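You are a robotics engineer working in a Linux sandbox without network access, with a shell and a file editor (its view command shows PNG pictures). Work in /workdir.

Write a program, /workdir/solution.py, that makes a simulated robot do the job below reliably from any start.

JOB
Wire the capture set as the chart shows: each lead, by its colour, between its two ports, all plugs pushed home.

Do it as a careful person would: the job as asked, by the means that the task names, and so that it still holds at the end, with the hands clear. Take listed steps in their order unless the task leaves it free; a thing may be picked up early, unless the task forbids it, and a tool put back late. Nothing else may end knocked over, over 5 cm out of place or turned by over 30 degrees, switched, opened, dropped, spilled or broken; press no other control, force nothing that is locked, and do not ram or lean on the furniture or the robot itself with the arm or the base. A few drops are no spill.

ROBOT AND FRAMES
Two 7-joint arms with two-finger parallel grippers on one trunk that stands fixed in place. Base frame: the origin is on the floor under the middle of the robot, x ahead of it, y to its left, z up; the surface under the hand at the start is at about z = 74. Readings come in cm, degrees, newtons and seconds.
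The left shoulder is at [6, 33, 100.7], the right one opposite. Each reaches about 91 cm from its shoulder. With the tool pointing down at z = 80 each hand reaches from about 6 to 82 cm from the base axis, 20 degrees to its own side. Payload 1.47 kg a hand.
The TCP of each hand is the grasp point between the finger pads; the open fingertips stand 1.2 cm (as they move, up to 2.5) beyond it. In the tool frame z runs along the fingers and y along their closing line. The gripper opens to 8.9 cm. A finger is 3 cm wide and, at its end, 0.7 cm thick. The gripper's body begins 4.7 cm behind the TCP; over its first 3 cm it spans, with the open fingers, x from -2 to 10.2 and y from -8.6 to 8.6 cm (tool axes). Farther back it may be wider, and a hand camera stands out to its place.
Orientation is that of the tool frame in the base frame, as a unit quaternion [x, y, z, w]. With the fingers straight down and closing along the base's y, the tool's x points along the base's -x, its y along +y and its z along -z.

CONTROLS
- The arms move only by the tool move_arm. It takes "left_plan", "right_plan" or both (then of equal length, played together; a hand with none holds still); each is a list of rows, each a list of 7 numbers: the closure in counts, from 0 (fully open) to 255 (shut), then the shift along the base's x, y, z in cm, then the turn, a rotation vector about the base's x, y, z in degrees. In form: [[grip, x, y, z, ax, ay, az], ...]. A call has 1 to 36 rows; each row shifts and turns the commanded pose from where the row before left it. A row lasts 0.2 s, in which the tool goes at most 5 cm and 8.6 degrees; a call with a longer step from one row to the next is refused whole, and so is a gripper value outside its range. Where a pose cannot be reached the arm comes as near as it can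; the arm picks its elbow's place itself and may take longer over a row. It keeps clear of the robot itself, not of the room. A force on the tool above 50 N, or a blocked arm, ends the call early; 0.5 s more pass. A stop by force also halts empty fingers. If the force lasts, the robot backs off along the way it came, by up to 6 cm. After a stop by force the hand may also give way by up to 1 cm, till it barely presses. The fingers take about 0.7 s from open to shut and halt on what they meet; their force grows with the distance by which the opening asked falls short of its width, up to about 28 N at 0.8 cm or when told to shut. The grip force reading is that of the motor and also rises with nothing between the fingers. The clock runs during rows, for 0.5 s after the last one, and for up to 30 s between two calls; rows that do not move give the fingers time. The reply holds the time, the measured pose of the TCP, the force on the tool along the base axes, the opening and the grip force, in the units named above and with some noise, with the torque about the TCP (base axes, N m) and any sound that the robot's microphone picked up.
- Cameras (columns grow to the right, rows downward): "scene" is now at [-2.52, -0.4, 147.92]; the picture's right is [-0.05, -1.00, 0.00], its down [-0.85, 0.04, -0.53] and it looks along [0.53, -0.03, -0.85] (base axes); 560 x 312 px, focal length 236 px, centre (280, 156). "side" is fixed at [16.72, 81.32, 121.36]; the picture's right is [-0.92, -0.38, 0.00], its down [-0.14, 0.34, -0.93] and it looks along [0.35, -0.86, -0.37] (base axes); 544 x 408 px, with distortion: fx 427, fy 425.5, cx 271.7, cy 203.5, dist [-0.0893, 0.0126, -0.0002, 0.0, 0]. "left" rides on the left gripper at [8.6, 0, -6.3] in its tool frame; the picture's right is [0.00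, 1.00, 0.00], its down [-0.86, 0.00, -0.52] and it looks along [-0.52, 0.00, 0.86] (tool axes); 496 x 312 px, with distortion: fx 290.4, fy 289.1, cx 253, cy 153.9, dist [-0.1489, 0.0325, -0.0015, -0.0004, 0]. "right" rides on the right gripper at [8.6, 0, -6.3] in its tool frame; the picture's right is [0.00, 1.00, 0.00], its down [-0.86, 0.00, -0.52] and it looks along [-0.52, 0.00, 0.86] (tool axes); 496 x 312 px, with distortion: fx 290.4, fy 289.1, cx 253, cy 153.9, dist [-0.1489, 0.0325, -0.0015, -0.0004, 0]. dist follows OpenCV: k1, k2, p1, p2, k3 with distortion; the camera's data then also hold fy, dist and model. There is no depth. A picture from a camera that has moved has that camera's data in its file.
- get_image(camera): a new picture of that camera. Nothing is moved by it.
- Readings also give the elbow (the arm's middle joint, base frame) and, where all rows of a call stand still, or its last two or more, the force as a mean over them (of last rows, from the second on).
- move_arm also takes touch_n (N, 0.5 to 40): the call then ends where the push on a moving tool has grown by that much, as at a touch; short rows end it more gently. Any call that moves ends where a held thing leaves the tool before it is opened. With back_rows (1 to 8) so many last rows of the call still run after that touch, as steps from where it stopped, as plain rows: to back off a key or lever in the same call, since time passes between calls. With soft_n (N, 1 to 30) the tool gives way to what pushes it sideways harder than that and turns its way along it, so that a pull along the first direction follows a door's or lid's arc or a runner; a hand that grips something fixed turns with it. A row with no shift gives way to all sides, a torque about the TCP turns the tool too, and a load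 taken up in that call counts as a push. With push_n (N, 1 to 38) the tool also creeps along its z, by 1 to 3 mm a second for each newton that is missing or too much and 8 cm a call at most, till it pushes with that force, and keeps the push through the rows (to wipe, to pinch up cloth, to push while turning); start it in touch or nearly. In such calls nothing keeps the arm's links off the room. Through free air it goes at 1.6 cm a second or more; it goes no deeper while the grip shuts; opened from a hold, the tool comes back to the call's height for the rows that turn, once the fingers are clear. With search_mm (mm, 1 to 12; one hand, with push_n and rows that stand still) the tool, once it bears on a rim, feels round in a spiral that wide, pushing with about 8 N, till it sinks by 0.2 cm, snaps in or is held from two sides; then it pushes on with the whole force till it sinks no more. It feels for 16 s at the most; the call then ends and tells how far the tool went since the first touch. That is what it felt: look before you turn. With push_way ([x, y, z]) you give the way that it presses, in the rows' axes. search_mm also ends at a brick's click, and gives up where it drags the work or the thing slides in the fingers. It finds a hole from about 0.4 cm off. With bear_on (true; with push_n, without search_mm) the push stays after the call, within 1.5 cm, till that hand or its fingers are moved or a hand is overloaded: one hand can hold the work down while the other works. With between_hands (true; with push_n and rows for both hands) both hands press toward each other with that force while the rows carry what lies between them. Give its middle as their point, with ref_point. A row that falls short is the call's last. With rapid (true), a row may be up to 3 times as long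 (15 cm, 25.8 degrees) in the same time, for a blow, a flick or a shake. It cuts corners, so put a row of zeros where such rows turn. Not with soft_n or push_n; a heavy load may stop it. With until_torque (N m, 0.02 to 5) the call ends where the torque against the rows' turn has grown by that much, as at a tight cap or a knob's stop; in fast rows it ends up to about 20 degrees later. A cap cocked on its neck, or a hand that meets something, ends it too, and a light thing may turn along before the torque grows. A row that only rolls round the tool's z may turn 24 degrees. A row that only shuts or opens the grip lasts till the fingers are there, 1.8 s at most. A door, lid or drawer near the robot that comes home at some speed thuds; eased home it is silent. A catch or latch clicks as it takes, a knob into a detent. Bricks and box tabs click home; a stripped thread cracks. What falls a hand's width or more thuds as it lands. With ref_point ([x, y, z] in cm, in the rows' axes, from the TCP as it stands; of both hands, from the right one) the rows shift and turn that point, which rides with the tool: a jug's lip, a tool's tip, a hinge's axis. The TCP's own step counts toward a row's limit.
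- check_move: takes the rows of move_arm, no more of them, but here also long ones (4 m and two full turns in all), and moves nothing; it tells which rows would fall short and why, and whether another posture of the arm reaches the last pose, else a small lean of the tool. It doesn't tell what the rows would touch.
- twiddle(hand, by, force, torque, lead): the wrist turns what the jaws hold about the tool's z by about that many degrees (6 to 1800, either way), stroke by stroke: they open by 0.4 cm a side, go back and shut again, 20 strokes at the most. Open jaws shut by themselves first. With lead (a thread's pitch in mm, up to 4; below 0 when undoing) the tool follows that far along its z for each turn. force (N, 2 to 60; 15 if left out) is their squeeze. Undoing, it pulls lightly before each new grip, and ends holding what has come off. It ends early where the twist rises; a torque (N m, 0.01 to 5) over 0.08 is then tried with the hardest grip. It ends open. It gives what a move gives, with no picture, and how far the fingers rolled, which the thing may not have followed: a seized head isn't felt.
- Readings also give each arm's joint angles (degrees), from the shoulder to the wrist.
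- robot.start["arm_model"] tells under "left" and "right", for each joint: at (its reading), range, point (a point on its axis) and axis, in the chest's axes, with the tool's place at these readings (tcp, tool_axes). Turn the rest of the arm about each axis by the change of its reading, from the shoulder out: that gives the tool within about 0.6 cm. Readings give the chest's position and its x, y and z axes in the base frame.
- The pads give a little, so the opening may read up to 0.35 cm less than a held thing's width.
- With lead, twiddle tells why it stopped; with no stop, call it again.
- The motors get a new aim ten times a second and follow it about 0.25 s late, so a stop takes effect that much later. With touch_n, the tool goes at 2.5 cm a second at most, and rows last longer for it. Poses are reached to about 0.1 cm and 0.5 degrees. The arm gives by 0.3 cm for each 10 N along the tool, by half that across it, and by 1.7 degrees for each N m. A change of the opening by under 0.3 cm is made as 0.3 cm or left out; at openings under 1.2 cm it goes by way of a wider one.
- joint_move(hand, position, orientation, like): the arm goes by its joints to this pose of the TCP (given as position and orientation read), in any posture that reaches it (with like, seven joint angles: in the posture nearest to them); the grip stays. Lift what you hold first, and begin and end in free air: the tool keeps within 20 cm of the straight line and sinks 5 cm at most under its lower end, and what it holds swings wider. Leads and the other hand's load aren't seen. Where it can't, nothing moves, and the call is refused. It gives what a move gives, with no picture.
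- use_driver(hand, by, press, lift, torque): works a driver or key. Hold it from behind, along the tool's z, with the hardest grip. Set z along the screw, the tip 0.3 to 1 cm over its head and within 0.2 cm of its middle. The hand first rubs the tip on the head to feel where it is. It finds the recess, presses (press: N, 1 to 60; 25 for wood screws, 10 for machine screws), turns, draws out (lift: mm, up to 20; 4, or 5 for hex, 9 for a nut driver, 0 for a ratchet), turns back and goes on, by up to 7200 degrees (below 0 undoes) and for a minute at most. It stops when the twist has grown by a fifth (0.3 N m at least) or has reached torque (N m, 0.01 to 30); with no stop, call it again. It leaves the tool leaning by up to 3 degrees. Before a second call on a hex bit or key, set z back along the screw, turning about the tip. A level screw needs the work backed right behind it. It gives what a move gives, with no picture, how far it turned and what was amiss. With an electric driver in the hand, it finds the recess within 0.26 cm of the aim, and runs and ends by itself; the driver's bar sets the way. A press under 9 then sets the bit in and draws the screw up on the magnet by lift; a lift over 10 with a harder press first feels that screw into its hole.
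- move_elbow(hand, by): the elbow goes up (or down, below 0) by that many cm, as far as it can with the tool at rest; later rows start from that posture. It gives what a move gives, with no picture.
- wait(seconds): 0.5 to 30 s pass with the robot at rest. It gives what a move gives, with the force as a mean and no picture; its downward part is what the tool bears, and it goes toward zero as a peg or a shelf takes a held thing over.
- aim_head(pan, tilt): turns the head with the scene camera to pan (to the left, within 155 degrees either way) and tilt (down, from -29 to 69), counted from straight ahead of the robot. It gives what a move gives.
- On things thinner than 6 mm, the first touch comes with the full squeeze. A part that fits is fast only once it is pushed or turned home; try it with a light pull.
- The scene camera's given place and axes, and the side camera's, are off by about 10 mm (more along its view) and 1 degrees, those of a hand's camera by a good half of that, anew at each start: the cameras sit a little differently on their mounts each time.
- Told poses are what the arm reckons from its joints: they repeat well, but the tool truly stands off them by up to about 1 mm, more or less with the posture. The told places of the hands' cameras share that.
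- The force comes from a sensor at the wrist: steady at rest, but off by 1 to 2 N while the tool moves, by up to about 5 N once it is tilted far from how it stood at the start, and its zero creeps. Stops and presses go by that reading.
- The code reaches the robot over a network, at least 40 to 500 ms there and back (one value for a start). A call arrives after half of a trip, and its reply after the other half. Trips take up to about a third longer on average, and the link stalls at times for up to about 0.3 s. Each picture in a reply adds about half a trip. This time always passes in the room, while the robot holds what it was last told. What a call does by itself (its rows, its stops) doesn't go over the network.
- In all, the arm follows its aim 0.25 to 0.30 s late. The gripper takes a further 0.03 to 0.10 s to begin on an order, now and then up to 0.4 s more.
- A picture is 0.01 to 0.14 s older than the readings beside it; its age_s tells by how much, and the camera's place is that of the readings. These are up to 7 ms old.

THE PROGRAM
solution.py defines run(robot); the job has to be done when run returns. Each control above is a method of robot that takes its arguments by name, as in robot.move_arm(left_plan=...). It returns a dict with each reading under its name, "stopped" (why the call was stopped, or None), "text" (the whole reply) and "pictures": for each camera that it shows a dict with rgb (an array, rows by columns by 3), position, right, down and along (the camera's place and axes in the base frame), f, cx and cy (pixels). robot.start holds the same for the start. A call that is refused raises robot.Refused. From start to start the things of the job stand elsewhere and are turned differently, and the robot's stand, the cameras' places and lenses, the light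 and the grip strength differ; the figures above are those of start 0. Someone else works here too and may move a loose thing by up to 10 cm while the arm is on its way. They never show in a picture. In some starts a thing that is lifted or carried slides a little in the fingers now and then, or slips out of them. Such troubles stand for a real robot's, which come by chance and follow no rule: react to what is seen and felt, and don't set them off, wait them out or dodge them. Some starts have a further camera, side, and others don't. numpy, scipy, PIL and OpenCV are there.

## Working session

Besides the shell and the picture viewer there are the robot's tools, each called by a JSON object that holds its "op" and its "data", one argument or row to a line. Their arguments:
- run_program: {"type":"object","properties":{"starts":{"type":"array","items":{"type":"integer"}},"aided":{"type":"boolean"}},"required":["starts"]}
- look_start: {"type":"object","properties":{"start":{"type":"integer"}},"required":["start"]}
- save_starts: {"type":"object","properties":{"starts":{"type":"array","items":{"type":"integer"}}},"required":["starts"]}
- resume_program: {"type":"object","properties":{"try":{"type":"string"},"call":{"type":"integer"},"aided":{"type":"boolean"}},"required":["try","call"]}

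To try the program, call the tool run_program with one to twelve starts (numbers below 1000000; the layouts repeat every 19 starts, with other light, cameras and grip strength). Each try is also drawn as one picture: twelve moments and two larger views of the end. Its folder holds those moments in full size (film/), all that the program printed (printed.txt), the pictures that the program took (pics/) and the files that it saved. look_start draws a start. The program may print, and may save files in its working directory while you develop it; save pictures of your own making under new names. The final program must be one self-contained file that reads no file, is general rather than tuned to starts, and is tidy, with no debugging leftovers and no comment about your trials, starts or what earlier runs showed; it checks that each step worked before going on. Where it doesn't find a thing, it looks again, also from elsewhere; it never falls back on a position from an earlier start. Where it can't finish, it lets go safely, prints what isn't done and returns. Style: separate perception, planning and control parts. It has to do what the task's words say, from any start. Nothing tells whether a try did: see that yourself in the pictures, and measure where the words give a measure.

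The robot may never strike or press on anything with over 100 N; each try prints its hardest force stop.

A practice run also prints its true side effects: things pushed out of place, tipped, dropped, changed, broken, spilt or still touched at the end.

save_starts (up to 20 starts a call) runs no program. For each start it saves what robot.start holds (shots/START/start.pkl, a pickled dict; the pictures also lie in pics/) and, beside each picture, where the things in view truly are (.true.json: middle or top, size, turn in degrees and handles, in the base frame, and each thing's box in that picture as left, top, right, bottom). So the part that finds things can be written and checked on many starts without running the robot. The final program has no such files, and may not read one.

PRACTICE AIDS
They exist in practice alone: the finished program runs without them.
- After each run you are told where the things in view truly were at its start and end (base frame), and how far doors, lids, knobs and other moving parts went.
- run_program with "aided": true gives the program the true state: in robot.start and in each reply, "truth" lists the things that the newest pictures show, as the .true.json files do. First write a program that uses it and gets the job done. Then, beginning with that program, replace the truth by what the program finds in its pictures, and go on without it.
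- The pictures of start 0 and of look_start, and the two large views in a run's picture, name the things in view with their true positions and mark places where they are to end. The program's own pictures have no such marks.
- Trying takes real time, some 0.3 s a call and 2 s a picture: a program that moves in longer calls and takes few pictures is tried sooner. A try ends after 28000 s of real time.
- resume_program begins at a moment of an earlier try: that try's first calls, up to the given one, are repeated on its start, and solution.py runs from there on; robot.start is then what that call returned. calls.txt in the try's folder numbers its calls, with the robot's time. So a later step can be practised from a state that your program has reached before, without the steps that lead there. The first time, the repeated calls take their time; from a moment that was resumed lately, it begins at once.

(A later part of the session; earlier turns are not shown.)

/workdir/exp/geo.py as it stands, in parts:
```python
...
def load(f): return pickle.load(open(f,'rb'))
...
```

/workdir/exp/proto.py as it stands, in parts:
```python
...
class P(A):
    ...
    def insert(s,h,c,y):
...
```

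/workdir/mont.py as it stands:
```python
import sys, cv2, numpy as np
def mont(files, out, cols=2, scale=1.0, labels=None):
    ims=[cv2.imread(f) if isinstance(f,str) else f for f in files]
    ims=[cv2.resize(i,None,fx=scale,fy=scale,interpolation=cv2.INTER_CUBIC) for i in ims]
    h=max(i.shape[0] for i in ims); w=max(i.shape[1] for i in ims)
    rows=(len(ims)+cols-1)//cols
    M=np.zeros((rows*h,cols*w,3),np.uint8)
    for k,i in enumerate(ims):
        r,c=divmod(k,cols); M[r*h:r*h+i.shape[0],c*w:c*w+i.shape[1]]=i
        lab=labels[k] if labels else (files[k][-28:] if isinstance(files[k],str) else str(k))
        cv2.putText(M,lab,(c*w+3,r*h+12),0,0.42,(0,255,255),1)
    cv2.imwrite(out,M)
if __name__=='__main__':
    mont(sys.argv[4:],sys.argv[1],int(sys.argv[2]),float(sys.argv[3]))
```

```bash
cd /workdir; for s in 0 1 9 13; do echo == $s; grep -v '^    \[' runs/008_start$s/printed.txt | cut -c1-260 | grep -E 'apex|^right|^left|gap|STOP|elbow|refus' | cut -c1-150; done; python3 mont.py v/a.png 5 0.7 runs/008_start{0,1,9,13}/s0[1-4].png
```

```text
== 0
apex blue [ 37.85714286 -14.25714286] -79.17778242964276 [array([43.1, -8.8]), array([ 43.4, -13.5])]
right -3.7373394542447045
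t 16.1 pos [37.91, -14.24, 76.52] F [-0.3, 0.1, 0.2] M [-0.01, -0.03, 0.0] gap 2.57 gf 0.0 stopped stopped in row 5 (right hand): the force on the too
t 17.7 pos [37.92, -14.25, 76.6] F [-0.3, 0.0, 0.1] M [0.0, -0.04, 0.0] gap 0.36 gf 27.9 stopped None {}
t 22.8 pos [41.16, -12.3, 101.96] F [0.4, -0.1, -0.5] M [0.03, 0.04, -0.01] gap 0.36 gf 27.6 stopped None {}
elbow [-11.41, -42.71, 122.81]
t 37.0 pos [31.04, -21.02, 76.88] F [0.0, 0.1, 0.3] M [-0.02, 0.0, 0.0] gap 0.36 gf 28.1 stopped None {}
apex green [39.48181818  8.72727273] 46.71050572621124 [array([52., 22.]), array([51. , 17.3])]
left -5.6046226607780625
t 62.8 pos [39.56, 8.76, 76.52] F [0.0, 0.2, 0.7] M [-0.02, 0.01, 0.0] gap 2.57 gf 0.1 stopped stopped in row 5 (left hand): the force on the tool cha
t 64.3 pos [39.58, 8.77, 76.61] F [0.4, 0.1, 0.4] M [0.0, 0.02, 0.0] gap 0.32 gf 28.0 stopped None {}
t 69.7 pos [46.64, 15.28, 101.89] F [0.2, 0.2, -0.5] M [-0.04, 0.03, 0.0] gap 0.32 gf 28.3 stopped None {}
elbow [17.31, 19.81, 124.9]
t 84.1 pos [27.01, -13.54, 76.96] F [-0.1, 0.2, 0.1] M [-0.04, -0.01, 0.01] gap 0.32 gf 27.8 stopped None {}
apex orange [28.44444444  6.55555556] -17.77649262002506 [array([47.9,  4. ]), array([46.8, -0.7])]
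right -8.408052051815929
t 102.5 pos [28.47, 6.59, 76.89] F [-0.2, -0.3, 0.4] M [0.0, -0.05, -0.01] gap 2.6 gf 0.0 stopped stopped in row 4 (right hand): the force on the tool
t 104.1 pos [28.46, 6.6, 77.01] F [0.0, 0.0, -0.3] M [0.0, -0.02, 0.0] gap 0.0 gf 22.4 stopped None {}
t 109.6 pos [39.76, 3.68, 102.03] F [-0.2, -0.2, 0.1] M [0.02, -0.04, 0.0] gap 0.0 gf 22.2 stopped None {}
elbow [16.19, -22.89, 126.8]
t 121.9 pos [27.08, 9.53, 76.91] F [0.0, 0.0, 0.2] M [0.0, -0.02, 0.0] gap 0.0 gf 23.3 stopped None {}
apex yellow [26.32857143 20.        ] 2.1132460499977523 [array([45. , 23.3]), array([44.8, 18.3])]
right -13.035253475573782
t 137.8 pos [26.32, 20.01, 76.53] F [-0.2, 0.4, 0.4] M [-0.04, -0.03, 0.0] gap 2.52 gf 0.2 stopped stopped in row 5 (right hand): the force on the too
t 139.4 pos [26.33, 20.02, 76.61] F [-0.6, 0.3, 0.0] M [-0.02, -0.06, -0.01] gap 0.32 gf 28.0 stopped None {}
t 144.9 pos [37.45, 20.5, 102.01] F [-0.1, -0.2, -0.6] M [0.03, -0.01, -0.01] gap 0.32 gf 27.2 stopped None {}
elbow [10.8, -29.09, 129.78]
t 158.9 pos [27.0, -2.45, 76.92] F [-0.3, 0.1, -0.1] M [-0.02, -0.08, 0.0] gap 0.27 gf 27.8 stopped None {}
== 1
apex blue [ 27.73333333 -19.16      ] 28.718920738267368 [array([43., -9.]), array([ 45.2, -13.3])]
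right -1.772919465551265
t 14.2 pos [27.75, -19.16, 76.49] F [-0.4, 0.0, 1.2] M [-0.01, 0.02, 0.0] gap 2.59 gf 0.3 stopped stopped in row 5 (right hand): the force on the tool
t 15.7 pos [27.76, -19.17, 76.58] F [-0.3, 0.1, 0.1] M [-0.01, -0.02, -0.01] gap 0.32 gf 27.8 stopped None {}
t 20.9 pos [37.57, -14.35, 102.06] F [-0.1, 0.1, -0.2] M [0.0, -0.01, 0.0] gap 0.32 gf 27.8 stopped None {}
elbow [-11.62, -34.81, 124.6]
t 35.2 pos [31.05, -20.93, 76.86] F [0.3, 0.1, 0.2] M [-0.03, 0.01, 0.01] gap 0.24 gf 28.1 stopped None {}
apex green [28.36296296  6.34074074] 24.492987906817866 [array([46., 13.]), array([47.2,  8.4])]
left -5.6046226607780625
t 61.6 pos [28.37, 6.34, 76.51] F [0.0, -0.1, 0.6] M [0.04, 0.0, 0.0] gap 2.56 gf 0.1 stopped stopped in row 5 (left hand): the force on the tool chan
t 64.0 pos [28.38, 6.27, 76.6] F [0.3, 0.2, 1.3] M [0.01, 0.04, 0.0] gap 0.29 gf 27.6 stopped None {}
t 69.2 pos [39.33, 8.94, 102.01] F [0.3, -0.1, -0.2] M [0.0, 0.03, -0.01] gap 0.29 gf 27.6 stopped None {}
elbow [18.49, 20.79, 124.81]
t 83.1 pos [26.98, -13.57, 76.87] F [-0.2, -0.3, 0.3] M [0.06, -0.01, 0.0] gap 0.29 gf 28.4 stopped None {}
apex orange [27.62142857 -7.05714286] 23.43297080758475 [array([44. ,  2.4]), array([45.7, -2.1])]
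right -8.408052051815929
t 100.9 pos [27.64, -6.99, 76.48] F [-0.1, 0.0, 1.0] M [-0.01, -0.01, 0.0] gap 2.64 gf 0.1 stopped stopped in row 5 (right hand): the force on the too
t 102.5 pos [27.63, -6.98, 76.58] F [-0.3, 0.2, 0.3] M [-0.01, -0.03, 0.01] gap 0.32 gf 27.4 stopped None {}
t 107.8 pos [37.97, -2.67, 101.96] F [-0.2, 0.0, -0.4] M [-0.01, -0.02, 0.0] gap 0.29 gf 28.0 stopped None {}
elbow [15.89, -22.7, 126.8]
t 120.8 pos [27.08, 9.54, 76.88] F [-0.1, 0.2, 0.4] M [-0.01, -0.01, 0.01] gap 0.29 gf 28.0 stopped None {}
apex yellow [28.69411765 33.48823529] -32.719331466182624 [array([46.8, 27.3]), array([44.8, 22.9])]
right -0.2428408750775759
== 9
apex blue [31.89230769  1.92307692] -24.893782385275788 [array([49.5, -5. ]), array([47.3, -9.2])]
right -3.7373394542447045
t 18.5 pos [31.89, 1.93, 76.57] F [-0.2, -0.2, 1.3] M [-0.03, 0.01, 0.0] gap 2.57 gf 0.2 stopped stopped in row 5 (right hand): the force on the tool 
t 20.4 pos [31.9, 1.96, 76.67] F [0.1, -0.2, 0.0] M [0.03, 0.0, 0.0] gap 0.31 gf 26.2 stopped None {}
t 27.9 pos [41.83, -3.46, 102.01] F [0.2, -0.3, -0.6] M [0.04, 0.02, 0.0] gap 0.31 gf 25.6 stopped None {}
elbow [-10.7, -45.49, 121.87]
t 49.8 pos [31.02, -21.01, 76.9] F [0.1, 0.2, 0.1] M [-0.02, 0.01, 0.0] gap 0.31 gf 26.3 stopped None {}
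apex green [29.30909091 15.4       ] 0.0 [array([48.1, 18.8]), array([48.2, 14.1])]
left -5.213587917409672
t 75.4 pos [29.39, 15.41, 76.91] F [-0.1, 0.3, 0.7] M [0.0, 0.0, -0.01] gap 2.57 gf 0.1 stopped stopped in row 3 (left hand): the force on the tool ch
t 77.3 pos [29.28, 15.36, 76.99] F [-0.1, 0.0, 0.1] M [-0.01, -0.01, -0.02] gap 0.0 gf 21.3 stopped None {}
t 84.6 pos [40.54, 15.99, 101.96] F [0.0, -0.2, 0.0] M [0.03, 0.0, -0.01] gap 0.0 gf 21.2 stopped None {}
elbow [18.09, 20.19, 124.69]
t 105.5 pos [27.05, -13.47, 76.92] F [-0.3, 0.0, -0.1] M [-0.02, -0.03, -0.01] gap 0.0 gf 21.0 stopped None {}
apex orange [34.36666667 10.9       ] -31.493667326030273 [array([52.4,  5.2]), array([50.2,  1. ])]
right -8.408052051815929
t 130.2 pos [34.41, 10.91, 76.95] F [0.4, -0.1, 1.5] M [-0.03, 0.08, 0.0] gap 2.57 gf 0.0 stopped stopped in row 4 (right hand): the force on the tool
t 132.1 pos [34.42, 10.9, 77.04] F [0.3, 0.4, 0.1] M [-0.06, 0.07, -0.01] gap 0.24 gf 25.7 stopped None {}
t 139.4 pos [44.51, 6.24, 102.03] F [0.4, 0.1, -0.2] M [-0.03, 0.06, 0.0] gap 0.24 gf 26.0 stopped None {}
elbow [15.61, -22.41, 126.81]
t 157.8 pos [27.04, 9.49, 76.95] F [0.8, 0.5, 1.8] M [-0.03, 0.05, 0.0] gap 0.24 gf 26.1 stopped None {}
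apex yellow [31.48484848 24.98181818] 7.895494794745817 [array([49.8, 28.2]), array([50.2, 23.4])]
right -7.161790821296172
t 179.7 pos [31.49, 25.05, 76.96] F [0.5, 0.1, 0.6] M [-0.03, 0.07, 0.0] gap 2.57 gf 0.1 stopped stopped in row 3 (right hand): the force on the tool 
t 181.8 pos [31.46, 25.05, 77.06] F [0.5, 0.2, -0.1] M [-0.04, 0.07, 0.0] gap 0.0 gf 20.9 stopped None {}
t 188.5 pos [41.58, 25.35, 98.96] F [0.4, -0.2, 0.1] M [0.02, 0.07, 0.0] gap 0.0 gf 21.0 stopped None {}
elbow [10.69, -29.1, 129.79]
t 209.4 pos [26.98, -2.54, 76.92] F [0.5, 0.0, 0.1] M [-0.02, 0.08, 0.0] gap 0.0 gf 21.3 stopped None {}
== 13
apex blue [34.44615385 -5.43076923] -28.89011034106982 [array([ 51.8, -13.1]), array([ 49.4, -17.3])]
right -1.0870484513423797
t 14.5 pos [34.5, -5.36, 76.96] F [-0.3, -0.6, 2.1] M [-0.02, 0.01, 0.0] gap 2.55 gf 0.1 stopped stopped in row 4 (right hand): the force on the tool 
t 16.6 pos [34.44, -5.4, 77.11] F [-0.8, 0.4, 2.3] M [0.03, 0.02, 0.0] gap 0.0 gf 16.3 stopped None {}
t 22.5 pos [44.1, -11.3, 102.06] F [-0.1, 0.1, 0.1] M [-0.01, -0.02, 0.0] gap 0.0 gf 15.7 stopped None {}
elbow [-11.0, -41.01, 123.78]
t 39.2 pos [30.99, -30.98, 76.81] F [-0.1, -0.3, 0.0] M [0.04, -0.01, 0.0] gap 0.0 gf 15.8 stopped None {}
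apex green [41.325 16.95 ] -122.47451109177973 [array([52.6, 10.4]), array([50.9,  5.9])]
right 0.9433306828588108
t 60.4 pos [41.42, 16.97, 77.71] F [0.2, -0.5, 1.0] M [-0.05, 0.01, -0.01] gap 2.58 gf 0.1 stopped stopped in row 2 (right hand): the force on the too
t 61.9 pos [41.37, 16.99, 77.8] F [0.2, -0.1, 0.1] M [0.01, 0.04, -0.01] gap 0.0 gf 22.6 stopped None {}
t 67.5 pos [47.54, 11.62, 101.94] F [0.0, 0.2, 0.1] M [-0.03, 0.0, -0.01] gap 0.0 gf 22.6 stopped None {}
elbow [1.2, -21.01, 127.51]
t 83.9 pos [26.92, -23.47, 76.88] F [0.2, 0.0, -0.1] M [0.02, 0.03, -0.01] gap 0.0 gf 22.2 stopped None {}
apex orange [27.33076923  1.73846154] -38.67379494815204 [array([44.3, -7.3]), array([ 41.4, -11.2])]
right -14.698966394465884
t 101.2 pos [27.29, 1.75, 76.55] F [-0.4, -0.3, 0.6] M [0.02, -0.03, 0.0] gap 2.55 gf 0.0 stopped stopped in row 5 (right hand): the force on the tool
t 102.7 pos [27.29, 1.76, 76.64] F [-0.3, -0.5, 0.1] M [0.06, -0.01, 0.0] gap 0.34 gf 28.1 stopped None {}
t 108.4 pos [36.7, -4.87, 101.95] F [0.1, -0.1, -0.2] M [0.03, 0.0, -0.01] gap 0.3 gf 27.9 stopped None {}
elbow [5.3, -18.81, 126.89]
t 122.3 pos [27.04, -0.52, 76.85] F [0.0, -0.2, 0.4] M [0.04, 0.0, 0.0] gap 0.3 gf 27.8 stopped None {}
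apex yellow [27.4   25.275] -31.293988411372865 [array([45.6, 18. ]), array([43.3, 13.9])]
right -5.353194034039976
```

```bash
cd /workdir; python3 - <<'EOF'
from mont import mont
import glob,cv2,numpy as np
L=[]
for s in (0,1,9,13):
    f=sorted(glob.glob(f'runs/008_start{s}/s0*.png'))
    L+=f+[np.zeros((312,496,3),np.uint8)]*(5-len(f))
mont(L,'v/a.png',5,.75)
EOF
```

```text
(no output)
```

View /workdir/v/a.png

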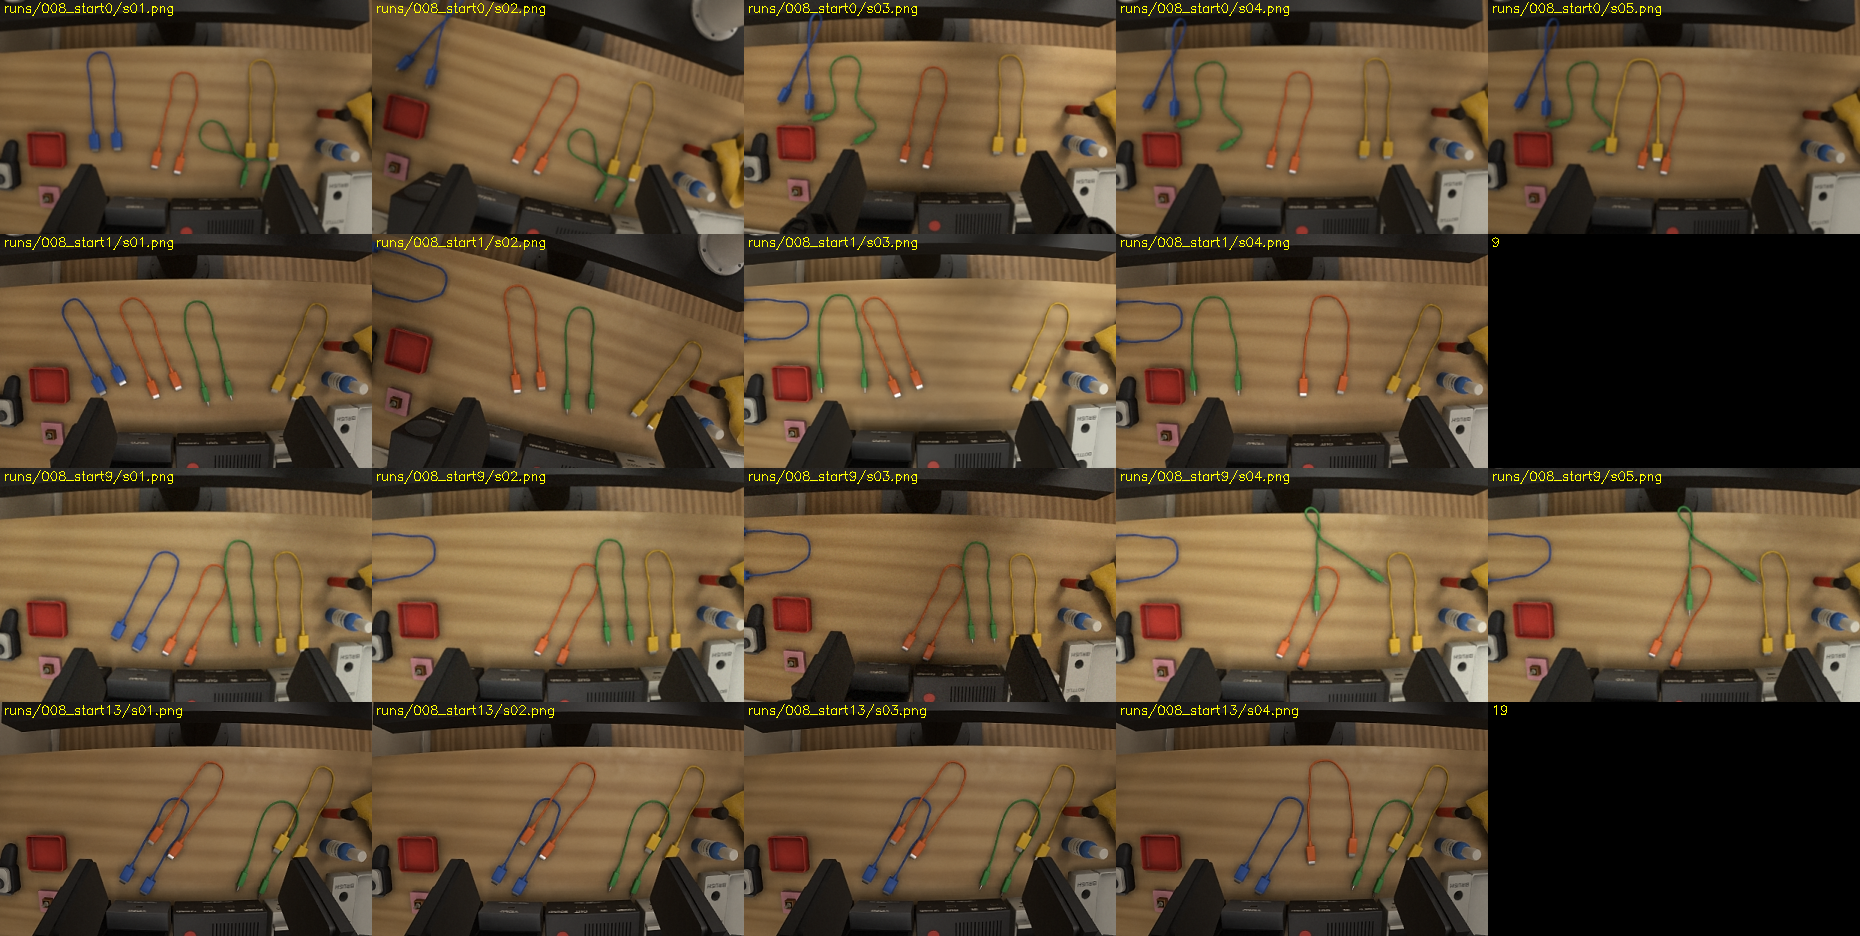

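```bash
cd /workdir; tail -12 runs/008_start1/calls.txt | cut -c1-400; python3 - <<'EOF'
import pickle,numpy as np
s=pickle.load(open('shots/0/start.pkl','rb'))
for h in ('left','right'):
    for k,v in s['arm_model'][h].items(): print(h,k,np.round(v,2).tolist())
print([k for k in s])
for r in ('008_start1/s02','008_start1/s01','008_start1/c01c','008_start1/c01e'):
    p=pickle.load(open(f'runs/{r}.pkl','rb'))['state']; print(r,p['right_position'],p['right_orientation'],p['right_joint angles'],p['right_elbow'],p['left_joint angles'],p['left_elbow'],p['text'][-200:])
EOF
```

```text
83 119.4 s move_arm
84 120.8 s move_arm
85 122.2 s move_arm
86 123.2 s move_arm
87 124.6 s move_arm
88 125.4 s move_arm
89 128.6 s move_arm
90 128.7 s get_image
91 131.4 s move_arm
92 132.2 s move_arm
93 132.3 s get_image
94 133.1 s move_arm
left at [78.25, -34.76, -44.06, 118.85, -23.43, 87.83, -139.25]
left range [[-175.0, 175.0], [-116.0, 118.0], [-175.0, 175.0], [-3.0, 181.0], [-175.0, 175.0], [-95.0, 178.0], [-175.0, 175.0]]
left point [[6.0, 33.0, 0.0], [6.0, 33.0, 0.0], [2.6, 49.35, 24.07], [6.8, 47.06, 26.22], [34.96, 26.9, 32.04], [34.96, 26.9, 32.04], [40.73, 21.95, 22.35]]
left axis [[0.0, 0.0, -1.0], [0.98, 0.2, 0.0], [0.12, -0.56, -0.82], [0.59, 0.71, -0.4], [-0.76, 0.65, 0.04], [0.65, 0.76, 0.0], [-0.0, -0.0, 1.0]]Traceback (most recent call last):
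  File "<stdin>", line 4, in <module>
    return _wrapfunc(a, 'round', decimals=decimals, out=out)
    return _wrapit(obj, method, *args, **kwds)
    result = getattr(arr, method)(*args, **kwds)
numpy._core._exceptions._UFuncOutputCastingError: Cannot cast ufunc 'multiply' output from dtype('float64') to dtype('bool') with casting rule 'same_kind'
```

View /workdir/runs/008_start1/film.png

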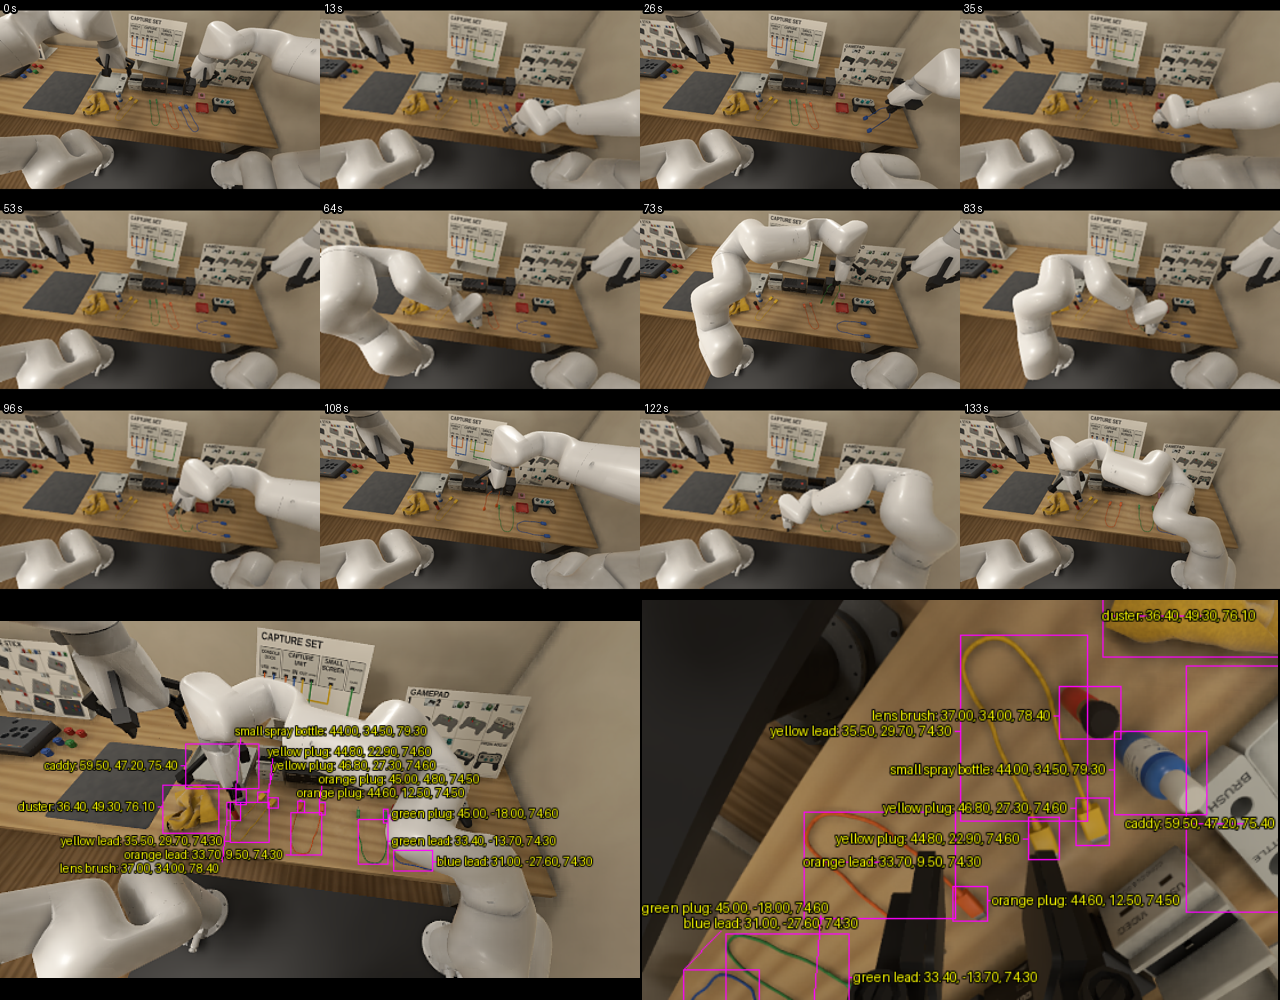

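```bash
cd /workdir; python3 - <<'EOF'
import pickle,numpy as np
s=pickle.load(open('shots/0/start.pkl','rb'))
for h in ('left','right'):
    for k,v in s['arm_model'][h].items(): print(h,k,v)
for r in ('008_start1/s02','008_start1/s01','008_start1/c01c','008_start1/c01e','008_start1/c04a','008_start13/c04a','008_start9/c04c'):
    p=pickle.load(open(f'runs/{r}.pkl','rb'))['state']; print(r,p['right_position'],p['right_orientation'],p['right_joint angles'],p['right_elbow'],'|',p['left_joint angles'],p['left_elbow'],[l for l in p['text'].split('\n') if not l.startswith(('left','right','chest','head','clock'))],p['stopped'])
EOF
```

```text
left at [78.25, -34.76, -44.06, 118.85, -23.43, 87.83, -139.25]
left range [[-175.0, 175.0], [-116.0, 118.0], [-175.0, 175.0], [-3.0, 181.0], [-175.0, 175.0], [-95.0, 178.0], [-175.0, 175.0]]
left point [[6.0, 33.0, 0.0], [6.0, 33.0, 0.0], [2.6, 49.35, 24.07], [6.8, 47.06, 26.22], [34.96, 26.9, 32.04], [34.96, 26.9, 32.04], [40.73, 21.95, 22.35]]
left axis [[0.0, 0.0, -1.0], [0.9791, 0.2036, 0.0], [0.1161, -0.5581, -0.8216], [0.5873, 0.7057, -0.3964], [-0.7576, 0.6516, 0.0376], [0.6521, 0.7581, 0.001], [-0.0008, -0.0006, 1.0]]
left slides [False, False, False, False, False, False, False]
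left tcp [40.74, 21.96, 7.37]
left tool_axes [[-1.0, -0.0008, -0.0008], [-0.0008, 1.0, 0.0006], [0.0008, 0.0006, -1.0]]
right at [53.17, -17.56, -14.67, 113.6, -4.43, 83.43, -140.37]
right range [[-175.0, 175.0], [-116.0, 118.0], [-175.0, 175.0], [-3.0, 181.0], [-175.0, 175.0], [-95.0, 178.0], [-175.0, 175.0]]
right point [[6.0, -33.0, 0.0], [6.0, -33.0, 0.0], [0.7, -40.07, 27.93], [4.67, -37.0, 29.47], [31.92, -15.17, 33.23], [31.92, -15.17, 33.23], [37.78, -10.32, 23.53]]
right axis [[0.0, 0.0, 1.0], [-0.8004, 0.5995, 0.0], [-0.1808, -0.2415, 0.9534], [-0.6296, 0.7732, 0.0764], [0.7648, 0.6341, -0.1143], [-0.6383, 0.7698, -0.0003], [0.0003, -0.0001, -1.0]]
right slides [False, False, False, False, False, False, False]
right tcp [37.78, -10.33, 8.55]
right tool_axes [[-1.0, -0.0005, -0.0003], [-0.0005, 1.0, -0.0001], [0.0003, -0.0001, -1.0]]
008_start1/s02 [39.56, 3.78, 106.75] [-0.136, 0.962, -0.002, -0.238] [75.0, 68.7, -114.7, 58.0, 84.7, 149.1, 175.4] [17.4, -8.59, 113.42] | [39.7, -41.4, -27.7, 114.1, -18.3, 103.2, -140.9] [-4.7, 44.98, 125.81] [] None
008_start1/s01 [39.95, 5.94, 107.9] [0.001, 0.971, -0.001, -0.239] [49.9, 29.6, -16.7, 59.6, 25.3, 114.1, -140.4] [19.3, -19.59, 123.7] | [39.7, -41.4, -27.7, 114.1, -18.3, 103.2, -140.9] [-4.68, 44.99, 125.8] [] None
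008_start1/c01c [37.57, -14.35, 102.06] [0.511, 0.86, 0.001, 0.002] [43.9, -22.3, -11.3, 129.6, -4.7, 72.1, -83.7] [2.1, -38.09, 129.8] | [39.7, -41.4, -27.7, 114.1, -18.3, 103.2, -140.9] [-4.7, 45.0, 125.8] [] None
008_start1/c01e [30.98, -38.1, 101.59] [1.0, 0.0, 0.001, -0.001] [2.7, -46.4, -10.4, 146.0, -7.5, 80.0, -3.2] [-11.62, -34.81, 124.6] | [39.7, -41.4, -27.7, 114.1, -18.3, 103.2, -140.9] [-4.7, 45.0, 125.8] [] None
008_start1/c04a [33.37, 27.36, 97.65] [0.421, 0.905, 0.003, -0.056] [61.7, 42.3, 3.0, 55.2, 4.5, 82.4, -66.8] [16.9, -12.09, 118.9] | [39.9, -41.6, -27.7, 114.2, -18.5, 103.3, -141.0] [-4.72, 45.1, 125.7] [] None
008_start13/c04a [34.24, 13.45, 99.88] [0.331, 0.938, 0.002, -0.1] [175.7, -47.2, -94.0, 90.3, -35.9, 84.1, -58.8] [28.1, -29.4, 120.4] | [39.9, -41.6, -27.8, 114.3, -18.5, 103.2, -140.9] [-4.68, 45.07, 125.7] [] None
008_start9/c04c [41.58, 25.35, 98.96] [0.657, 0.754, 0.001, -0.001] [60.1, 58.4, -6.8, 24.4, 5.9, 97.2, -40.5] [20.31, -9.3, 111.61] | [39.8, -41.7, -27.7, 114.3, -18.5, 103.2, -141.0] [-4.71, 45.11, 125.7] [] None
```

```bash
cd /workdir; ls runs/008_start1/pics | head; python3 mont.py v/a.png 3 1 runs/002_start0/{b1,b3,c0,c2}.png runs/008_start1/c01{a,b,c}.png runs/008_start9/c03{a,b}.png; python3 - <<'EOF'
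import pickle
for n in ('b1','b3','c0','c2'):
    p=pickle.load(open(f'runs/002_start0/{n}.pkl','rb')); print(n,p['position'],p['along'])
EOF
```

```text
000_left.json
000_left.png
000_right.json
000_right.png
000_scene.json
000_scene.png
000_side.json
000_side.png
005_right.json
005_right.png
b1 [ 42.9  -11.43  83.08] [ 0.9081 -0.098  -0.4072]
b3 [42.22 14.02 83.11] [ 0.9162 -0.0056 -0.4007]
c0 [39.31  6.11 95.21] [ 9.162e-01  8.000e-04 -4.006e-01]
c2 [ 35.19  -0.11 100.72] [0.9998 0.0033 0.0218]
```

View /workdir/v/a.png

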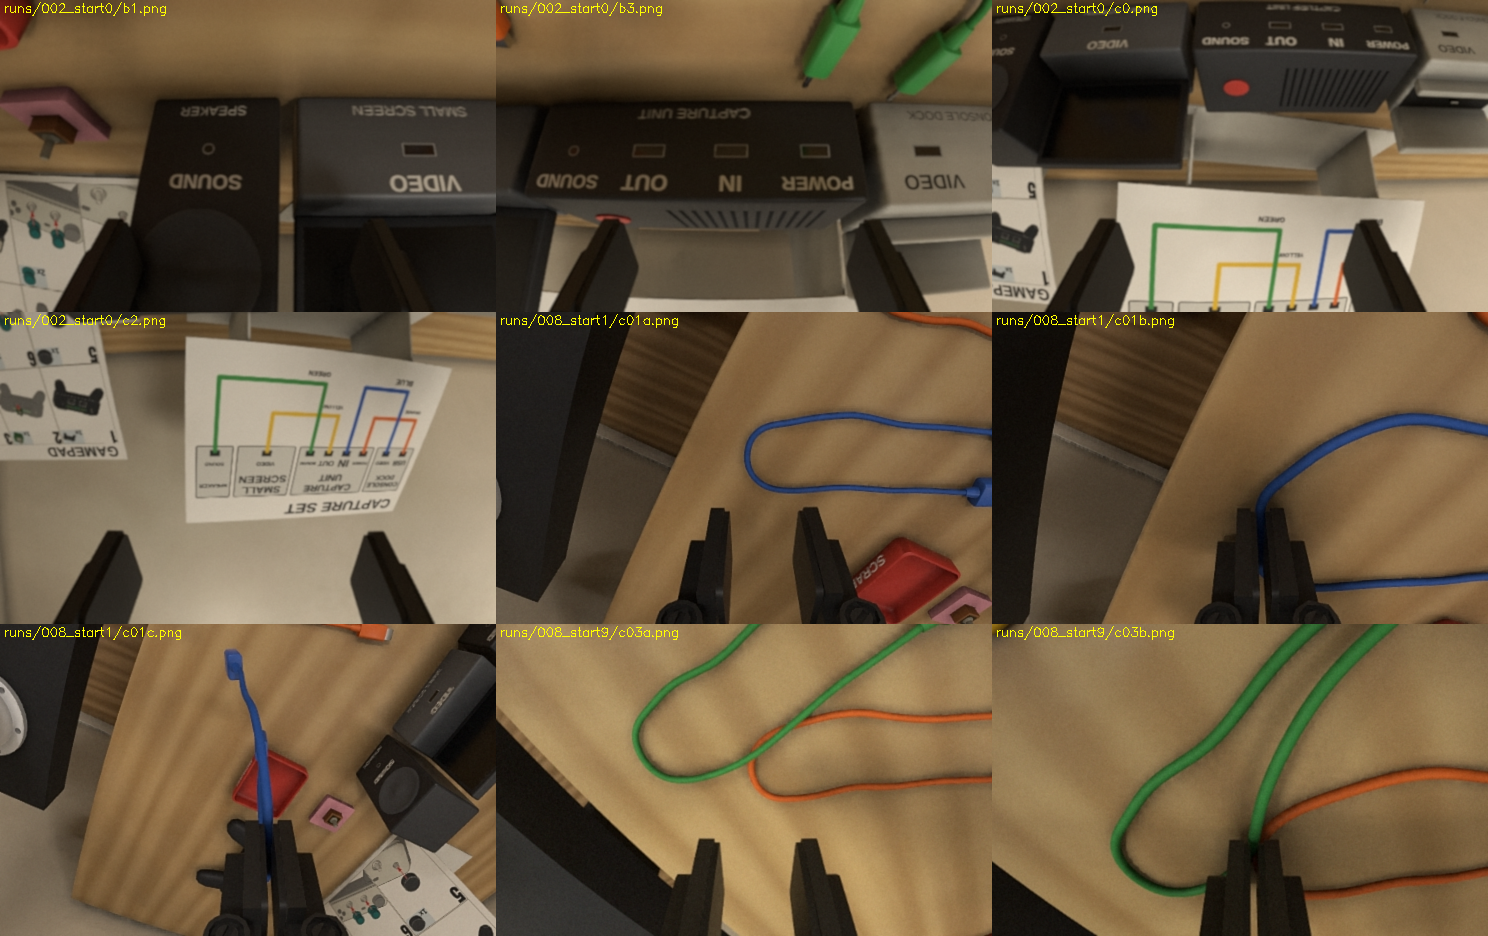

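```bash
mkdir -p /workdir/src; cd /workdir; cat > exp/arm0.py <<'EOF'
import numpy as np, cv2, pickle
from scipy.optimize import least_squares
from scipy.spatial.transform import Rotation

def tool_rotation(yaw, pitch=0.0):
    return Rotation.from_euler("yz", [-pitch, yaw], degrees=True) * Rotation.from_quat([0, 1, 0, 0])

class Kinematics:
    EASY_LOW = np.array([-60, -90, -15, 25, -100, -30, -150.0])
    EASY_HIGH = np.array([130, 90, -15, 160, 100, 150, 150.0])
    def __init__(self, model, chest_position, chest_axes):
        axes = np.array(chest_axes, float)
        self.zero = np.array(model["at"], float)
        self.points = np.array(model["point"]) @ axes + chest_position
        self.axes = np.array(model["axis"]) @ axes
        self.axes /= np.linalg.norm(self.axes, axis=1)[:, None]
        self.tcp = np.array(model["tcp"]) @ axes + chest_position
        self.tool = (np.array(model["tool_axes"]) @ axes).T
        self.low, self.high = np.array(model["range"], float).T + [[5], [-5]]
        self.low[2], self.high[2] = -60, 30
    def forward(self, angles):
        turns = Rotation.from_rotvec(self.axes * (angles - self.zero)[:, None], degrees=True).as_matrix()
        position, frame = self.tcp, self.tool
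        for turn, point in zip(turns[::-1], self.points[::-1]):
            position, frame = point + turn @ (position - point), turn @ frame
        return position, frame
    def solve(self, position, rotation, seed):
        goal = rotation.as_matrix()
        def residual(angles):
            reached, frame = self.forward(angles)
            strain = (angles - np.clip(angles, self.EASY_LOW, self.EASY_HIGH)) * [1, 1, .3, 1, 1, 1, 1]
            return np.r_[reached - position, 10 * (frame - goal).ravel(), .01 * strain]
        fit = least_squares(residual, np.clip(seed, self.low + 1, self.high - 1), bounds=(self.low, self.high), x_scale=30, ftol=1e-4, max_nfev=40)
        return fit.x, np.abs(fit.fun[:12]).max(), 100*np.linalg.norm(fit.fun[12:])
    def posture(self, position, rotation):
        sols=[self.solve(position, rotation, np.array([45, 0, -15, 100, 0, 90, roll], float)) for roll in (-120, 0, 120)]
        return min(sols,key=lambda s:s[1]*300+s[2])
EOF
python3 - <<'EOF'
import sys,time; sys.path.insert(0,'exp')
from arm0 import *
s=pickle.load(open('shots/0/start.pkl','rb'))
K={h:Kinematics(s['arm_model'][h],s['chest position'],s['chest axes']) for h in ('left','right')}
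for h,p,y,pi in [('right',(28,-40,138),-45,0),('left',(28,40,138),45,0),('right',(40,0,110),0,-28),('left',(40,0,110),0,-28),('left',(45,-19,108),0,-28),('right',(45,-19,108),0,-28),('right',(57.8,-29.5,79.7),0,15),('right',(47.8,-24.5,79.7),0,15),('left',(57.8,33.5,79.7),0,15),('left',(47.8,33.5,79.7),0,15),('right',(28,33,76.5),-122,0),('right',(31,-21,76.5),-180,0),('right',(31,-21,76.5),0,0),('right',(45,0,105),0,60),('right',(45,25,89),0,30),('right',(45,-26,89),0,30),('right',(36,0,104),0,-10)]:
    t=time.time(); q,e,st=K[h].posture(np.array(p),tool_rotation(y,pi)); print(h,p,y,pi,np.round(q),round(e,3),round(st,1),'%.2fs'%(time.time()-t))
EOF
```

```text
right (28, -40, 138) -45 0 [   3.   -7.  -15.   43.   -3.  144. -149.] 0.0 0.0 0.03s
left (28, 40, 138) 45 0 [   3.   -7.  -15.   43.   -3.  144. -149.] 0.0 0.0 0.03s
right (40, 0, 110) 0 -28 [  46.   21.  -15.   69.   21.  115. -144.] 0.0 0.0 0.02s
left (40, 0, 110) 0 -28 [  46.   21.  -15.   68.   21.  115. -144.] 0.0 0.0 0.02s
left (45, -19, 108) 0 -28 [  42.   53.    9.   23.   17.  109. -125.] 2.002 7.4 0.03s
right (45, -19, 108) 0 -28 [  10.   11.    6.   84.    7.  112. -163.] 0.004 14.3 0.02s
right (57.8, -29.5, 79.7) 0 15 [ 51.  26. -45. 129.  43.  23. 154.] 0.002 9.6 0.03s
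right (47.8, -24.5, 79.7) 0 15 [  11.    5.   -1.  150.  -15.   11. -155.] 0.006 6.8 0.02s
left (57.8, 33.5, 79.7) 0 15 [ 39.  23. -37. 129.  36.  20. 153.] 0.002 7.0 0.03s
left (47.8, 33.5, 79.7) 0 15 [ 65.   8. -60. 151.  31.  11. 156.] 0.009 14.9 0.03s
right (28, 33, 76.5) -122 0 [ 79.  62. -15.  57.  15.  63.   7.] 0.0 0.0 0.03s
right (31, -21, 76.5) -180 0 [ 39.  -9. -16. 168.  -7.  21.  30.] 0.002 7.9 0.02s
right (31, -21, 76.5) 0 0 [  40.   -9.  -16.  168.   -7.   21. -150.] 0.002 7.9 0.02s
right (45, 0, 105) 0 60 [ 71. -13. -15. 134. -80.  49. -73.] 0.0 0.0 0.04s
right (45, 25, 89) 0 30 [  73.   41.  -15.   80.  -23.   49. -103.] 0.0 0.0 0.03s
right (45, -26, 89) 0 30 [  22.  -21.  -17.  162.  -46.   11. -133.] 0.0 1.9 0.02s
right (36, 0, 104) 0 -10 [  59.   -1.  -15.  105.    7.   83. -137.] 0.0 0.0 0.02s
```

```bash
cd /workdir; cat > exp/arm1.py <<'EOF'
SIDE={'left':1,'right':-1}
def counts(gap): return float(np.interp(gap,[0,1.56,2.63,3.67,5.38,8.87],[255,210,180,150,100,0]))
class Arm:
    def __init__(s,robot,name):
        s.robot=robot; s.name=name; s.reading=robot.start; s.closure=0
        s.kin=Kinematics(robot.start['arm_model'][name],robot.start['chest position'],robot.start['chest axes'])
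    def read(s,key): return s.reading[f'{s.name}_{key}']
    @property
    def position(s): return np.array(s.read('position'))
    @property
    def rotation(s): return Rotation.from_quat(s.read('orientation'))
    def play(s,rows,**options):
        for k in range(0,len(rows),36):
            s.reading=s.robot.move_arm(**{f'{s.name}_plan':rows[k:k+36]},**options)
            if s.reading['stopped']:
                if not options: print('STOP',s.name,s.position,s.reading['stopped'][:150])
                break
        return s.reading
    def rows(s,path,step):
        p,R=s.position,s.rotation; rows=[]
        for q,Q in path:
            Q=Q or R; d=np.array(q,float)-p; rv=(Q*R.inv()).as_rotvec(degrees=True)
            n=int(max(1,np.ceil(np.linalg.norm(d)/step),np.ceil(np.linalg.norm(rv)/8)))
            rows+=[[s.closure,*map(float,d/n),*map(float,rv/n)]]*n; p,R=np.array(q,float),Q
        return rows
    def glide(s,*path,step=3.,rest=0,**options):
        r=s.play(s.rows(path,step)+[[s.closure,0,0,0,0,0,0]]*rest,**options)
        e=np.linalg.norm(s.position-path[-1][0])
        if e>.4 and not options: print('SHORT',s.name,path[-1][0],s.position,s.read('joint angles'))
        return r
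    def grip(s,gap):
        s.closure=counts(gap); return s.play([[s.closure,0,0,0,0,0,0]]*2)
    def travel(s,p,R,like=None):
        if s.position[2]<91: s.glide(([*s.position[:2],92],None))
        if like is None: like,e,_=s.kin.posture(np.array(p,float),R)
        try: s.reading=s.robot.joint_move(hand=s.name,position=[float(x) for x in p],orientation=R.as_quat().tolist(),like=[float(x) for x in like])
        except s.robot.Refused as e: print('REFUSED',s.name,p,e); return False
        if s.reading['stopped']: print('JSTOP',s.reading['stopped'])
        if np.abs(np.array(s.read('joint angles'))-like).max()>10: print('JOINTS',s.name,p,np.round(like),s.read('joint angles'))
        return True
    def park(s): return s.travel([27,42*SIDE[s.name],136],tool_rotation(70*SIDE[s.name]))
    def pic(s,name,camera=None):
        c=camera or s.name; r=s.robot.get_image(camera=c); p=dict(r['pictures'][c])
        p['state']={k:v for k,v in s.reading.items() if k not in('pictures','truth')}; p['truth']=r.get('truth'); p['hand']=s.name
        pickle.dump(p,open(name+'.pkl','wb')); cv2.imwrite(name+'.png',p['rgb'][...,::-1]); return p
def offset(robot):
    REF={'lens brush':(37,34),'red scrap tray':(45,-24.5),'worn stick module':(56,-25),'small spray bottle':(44,34.5)}
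    for t in robot.start['truth']:
        if t['name'] in REF: return np.array(t['centre'][:2])-REF[t['name']]
EOF
cat exp/arm0.py exp/arm1.py > solution.py; cat >> solution.py <<'EOF'
def run(robot):
    L,R=Arm(robot,'left'),Arm(robot,'right'); ox,oy=offset(robot)
    L.park(); R.park(); R.pic('scene','scene')
    for a in (L,R):
        n=a.name[0]
        a.travel([36,0,108],tool_rotation(0,-40)); a.grip(8.87); a.pic(n+'cal0'); a.grip(3.2); a.pic(n+'cal1'); a.grip(0); a.pic(n+'cal2')
        a.travel([40+ox,-2+oy+(6 if n=='l' else 0),108],tool_rotation(0,-26)); a.pic(n+'sur1'); a.grip(8.87); a.pic(n+'sur0')
        a.travel([45,8,105],tool_rotation(0,58)); a.pic(n+'chart')
        ys=[25,13,1,-11]
        if n=='r': ys=ys[::-1]
        a.travel([47+ox,ys[0]+oy,94],tool_rotation(0,32))
        for k,y in enumerate(ys):
            a.glide(([47+ox,y+oy,89],None),rest=1); a.pic(n+'port%d'%k)
        a.park()
    print('t',R.reading['clock'],R.read('elbow'))
EOF
```

```text
(no output)
```

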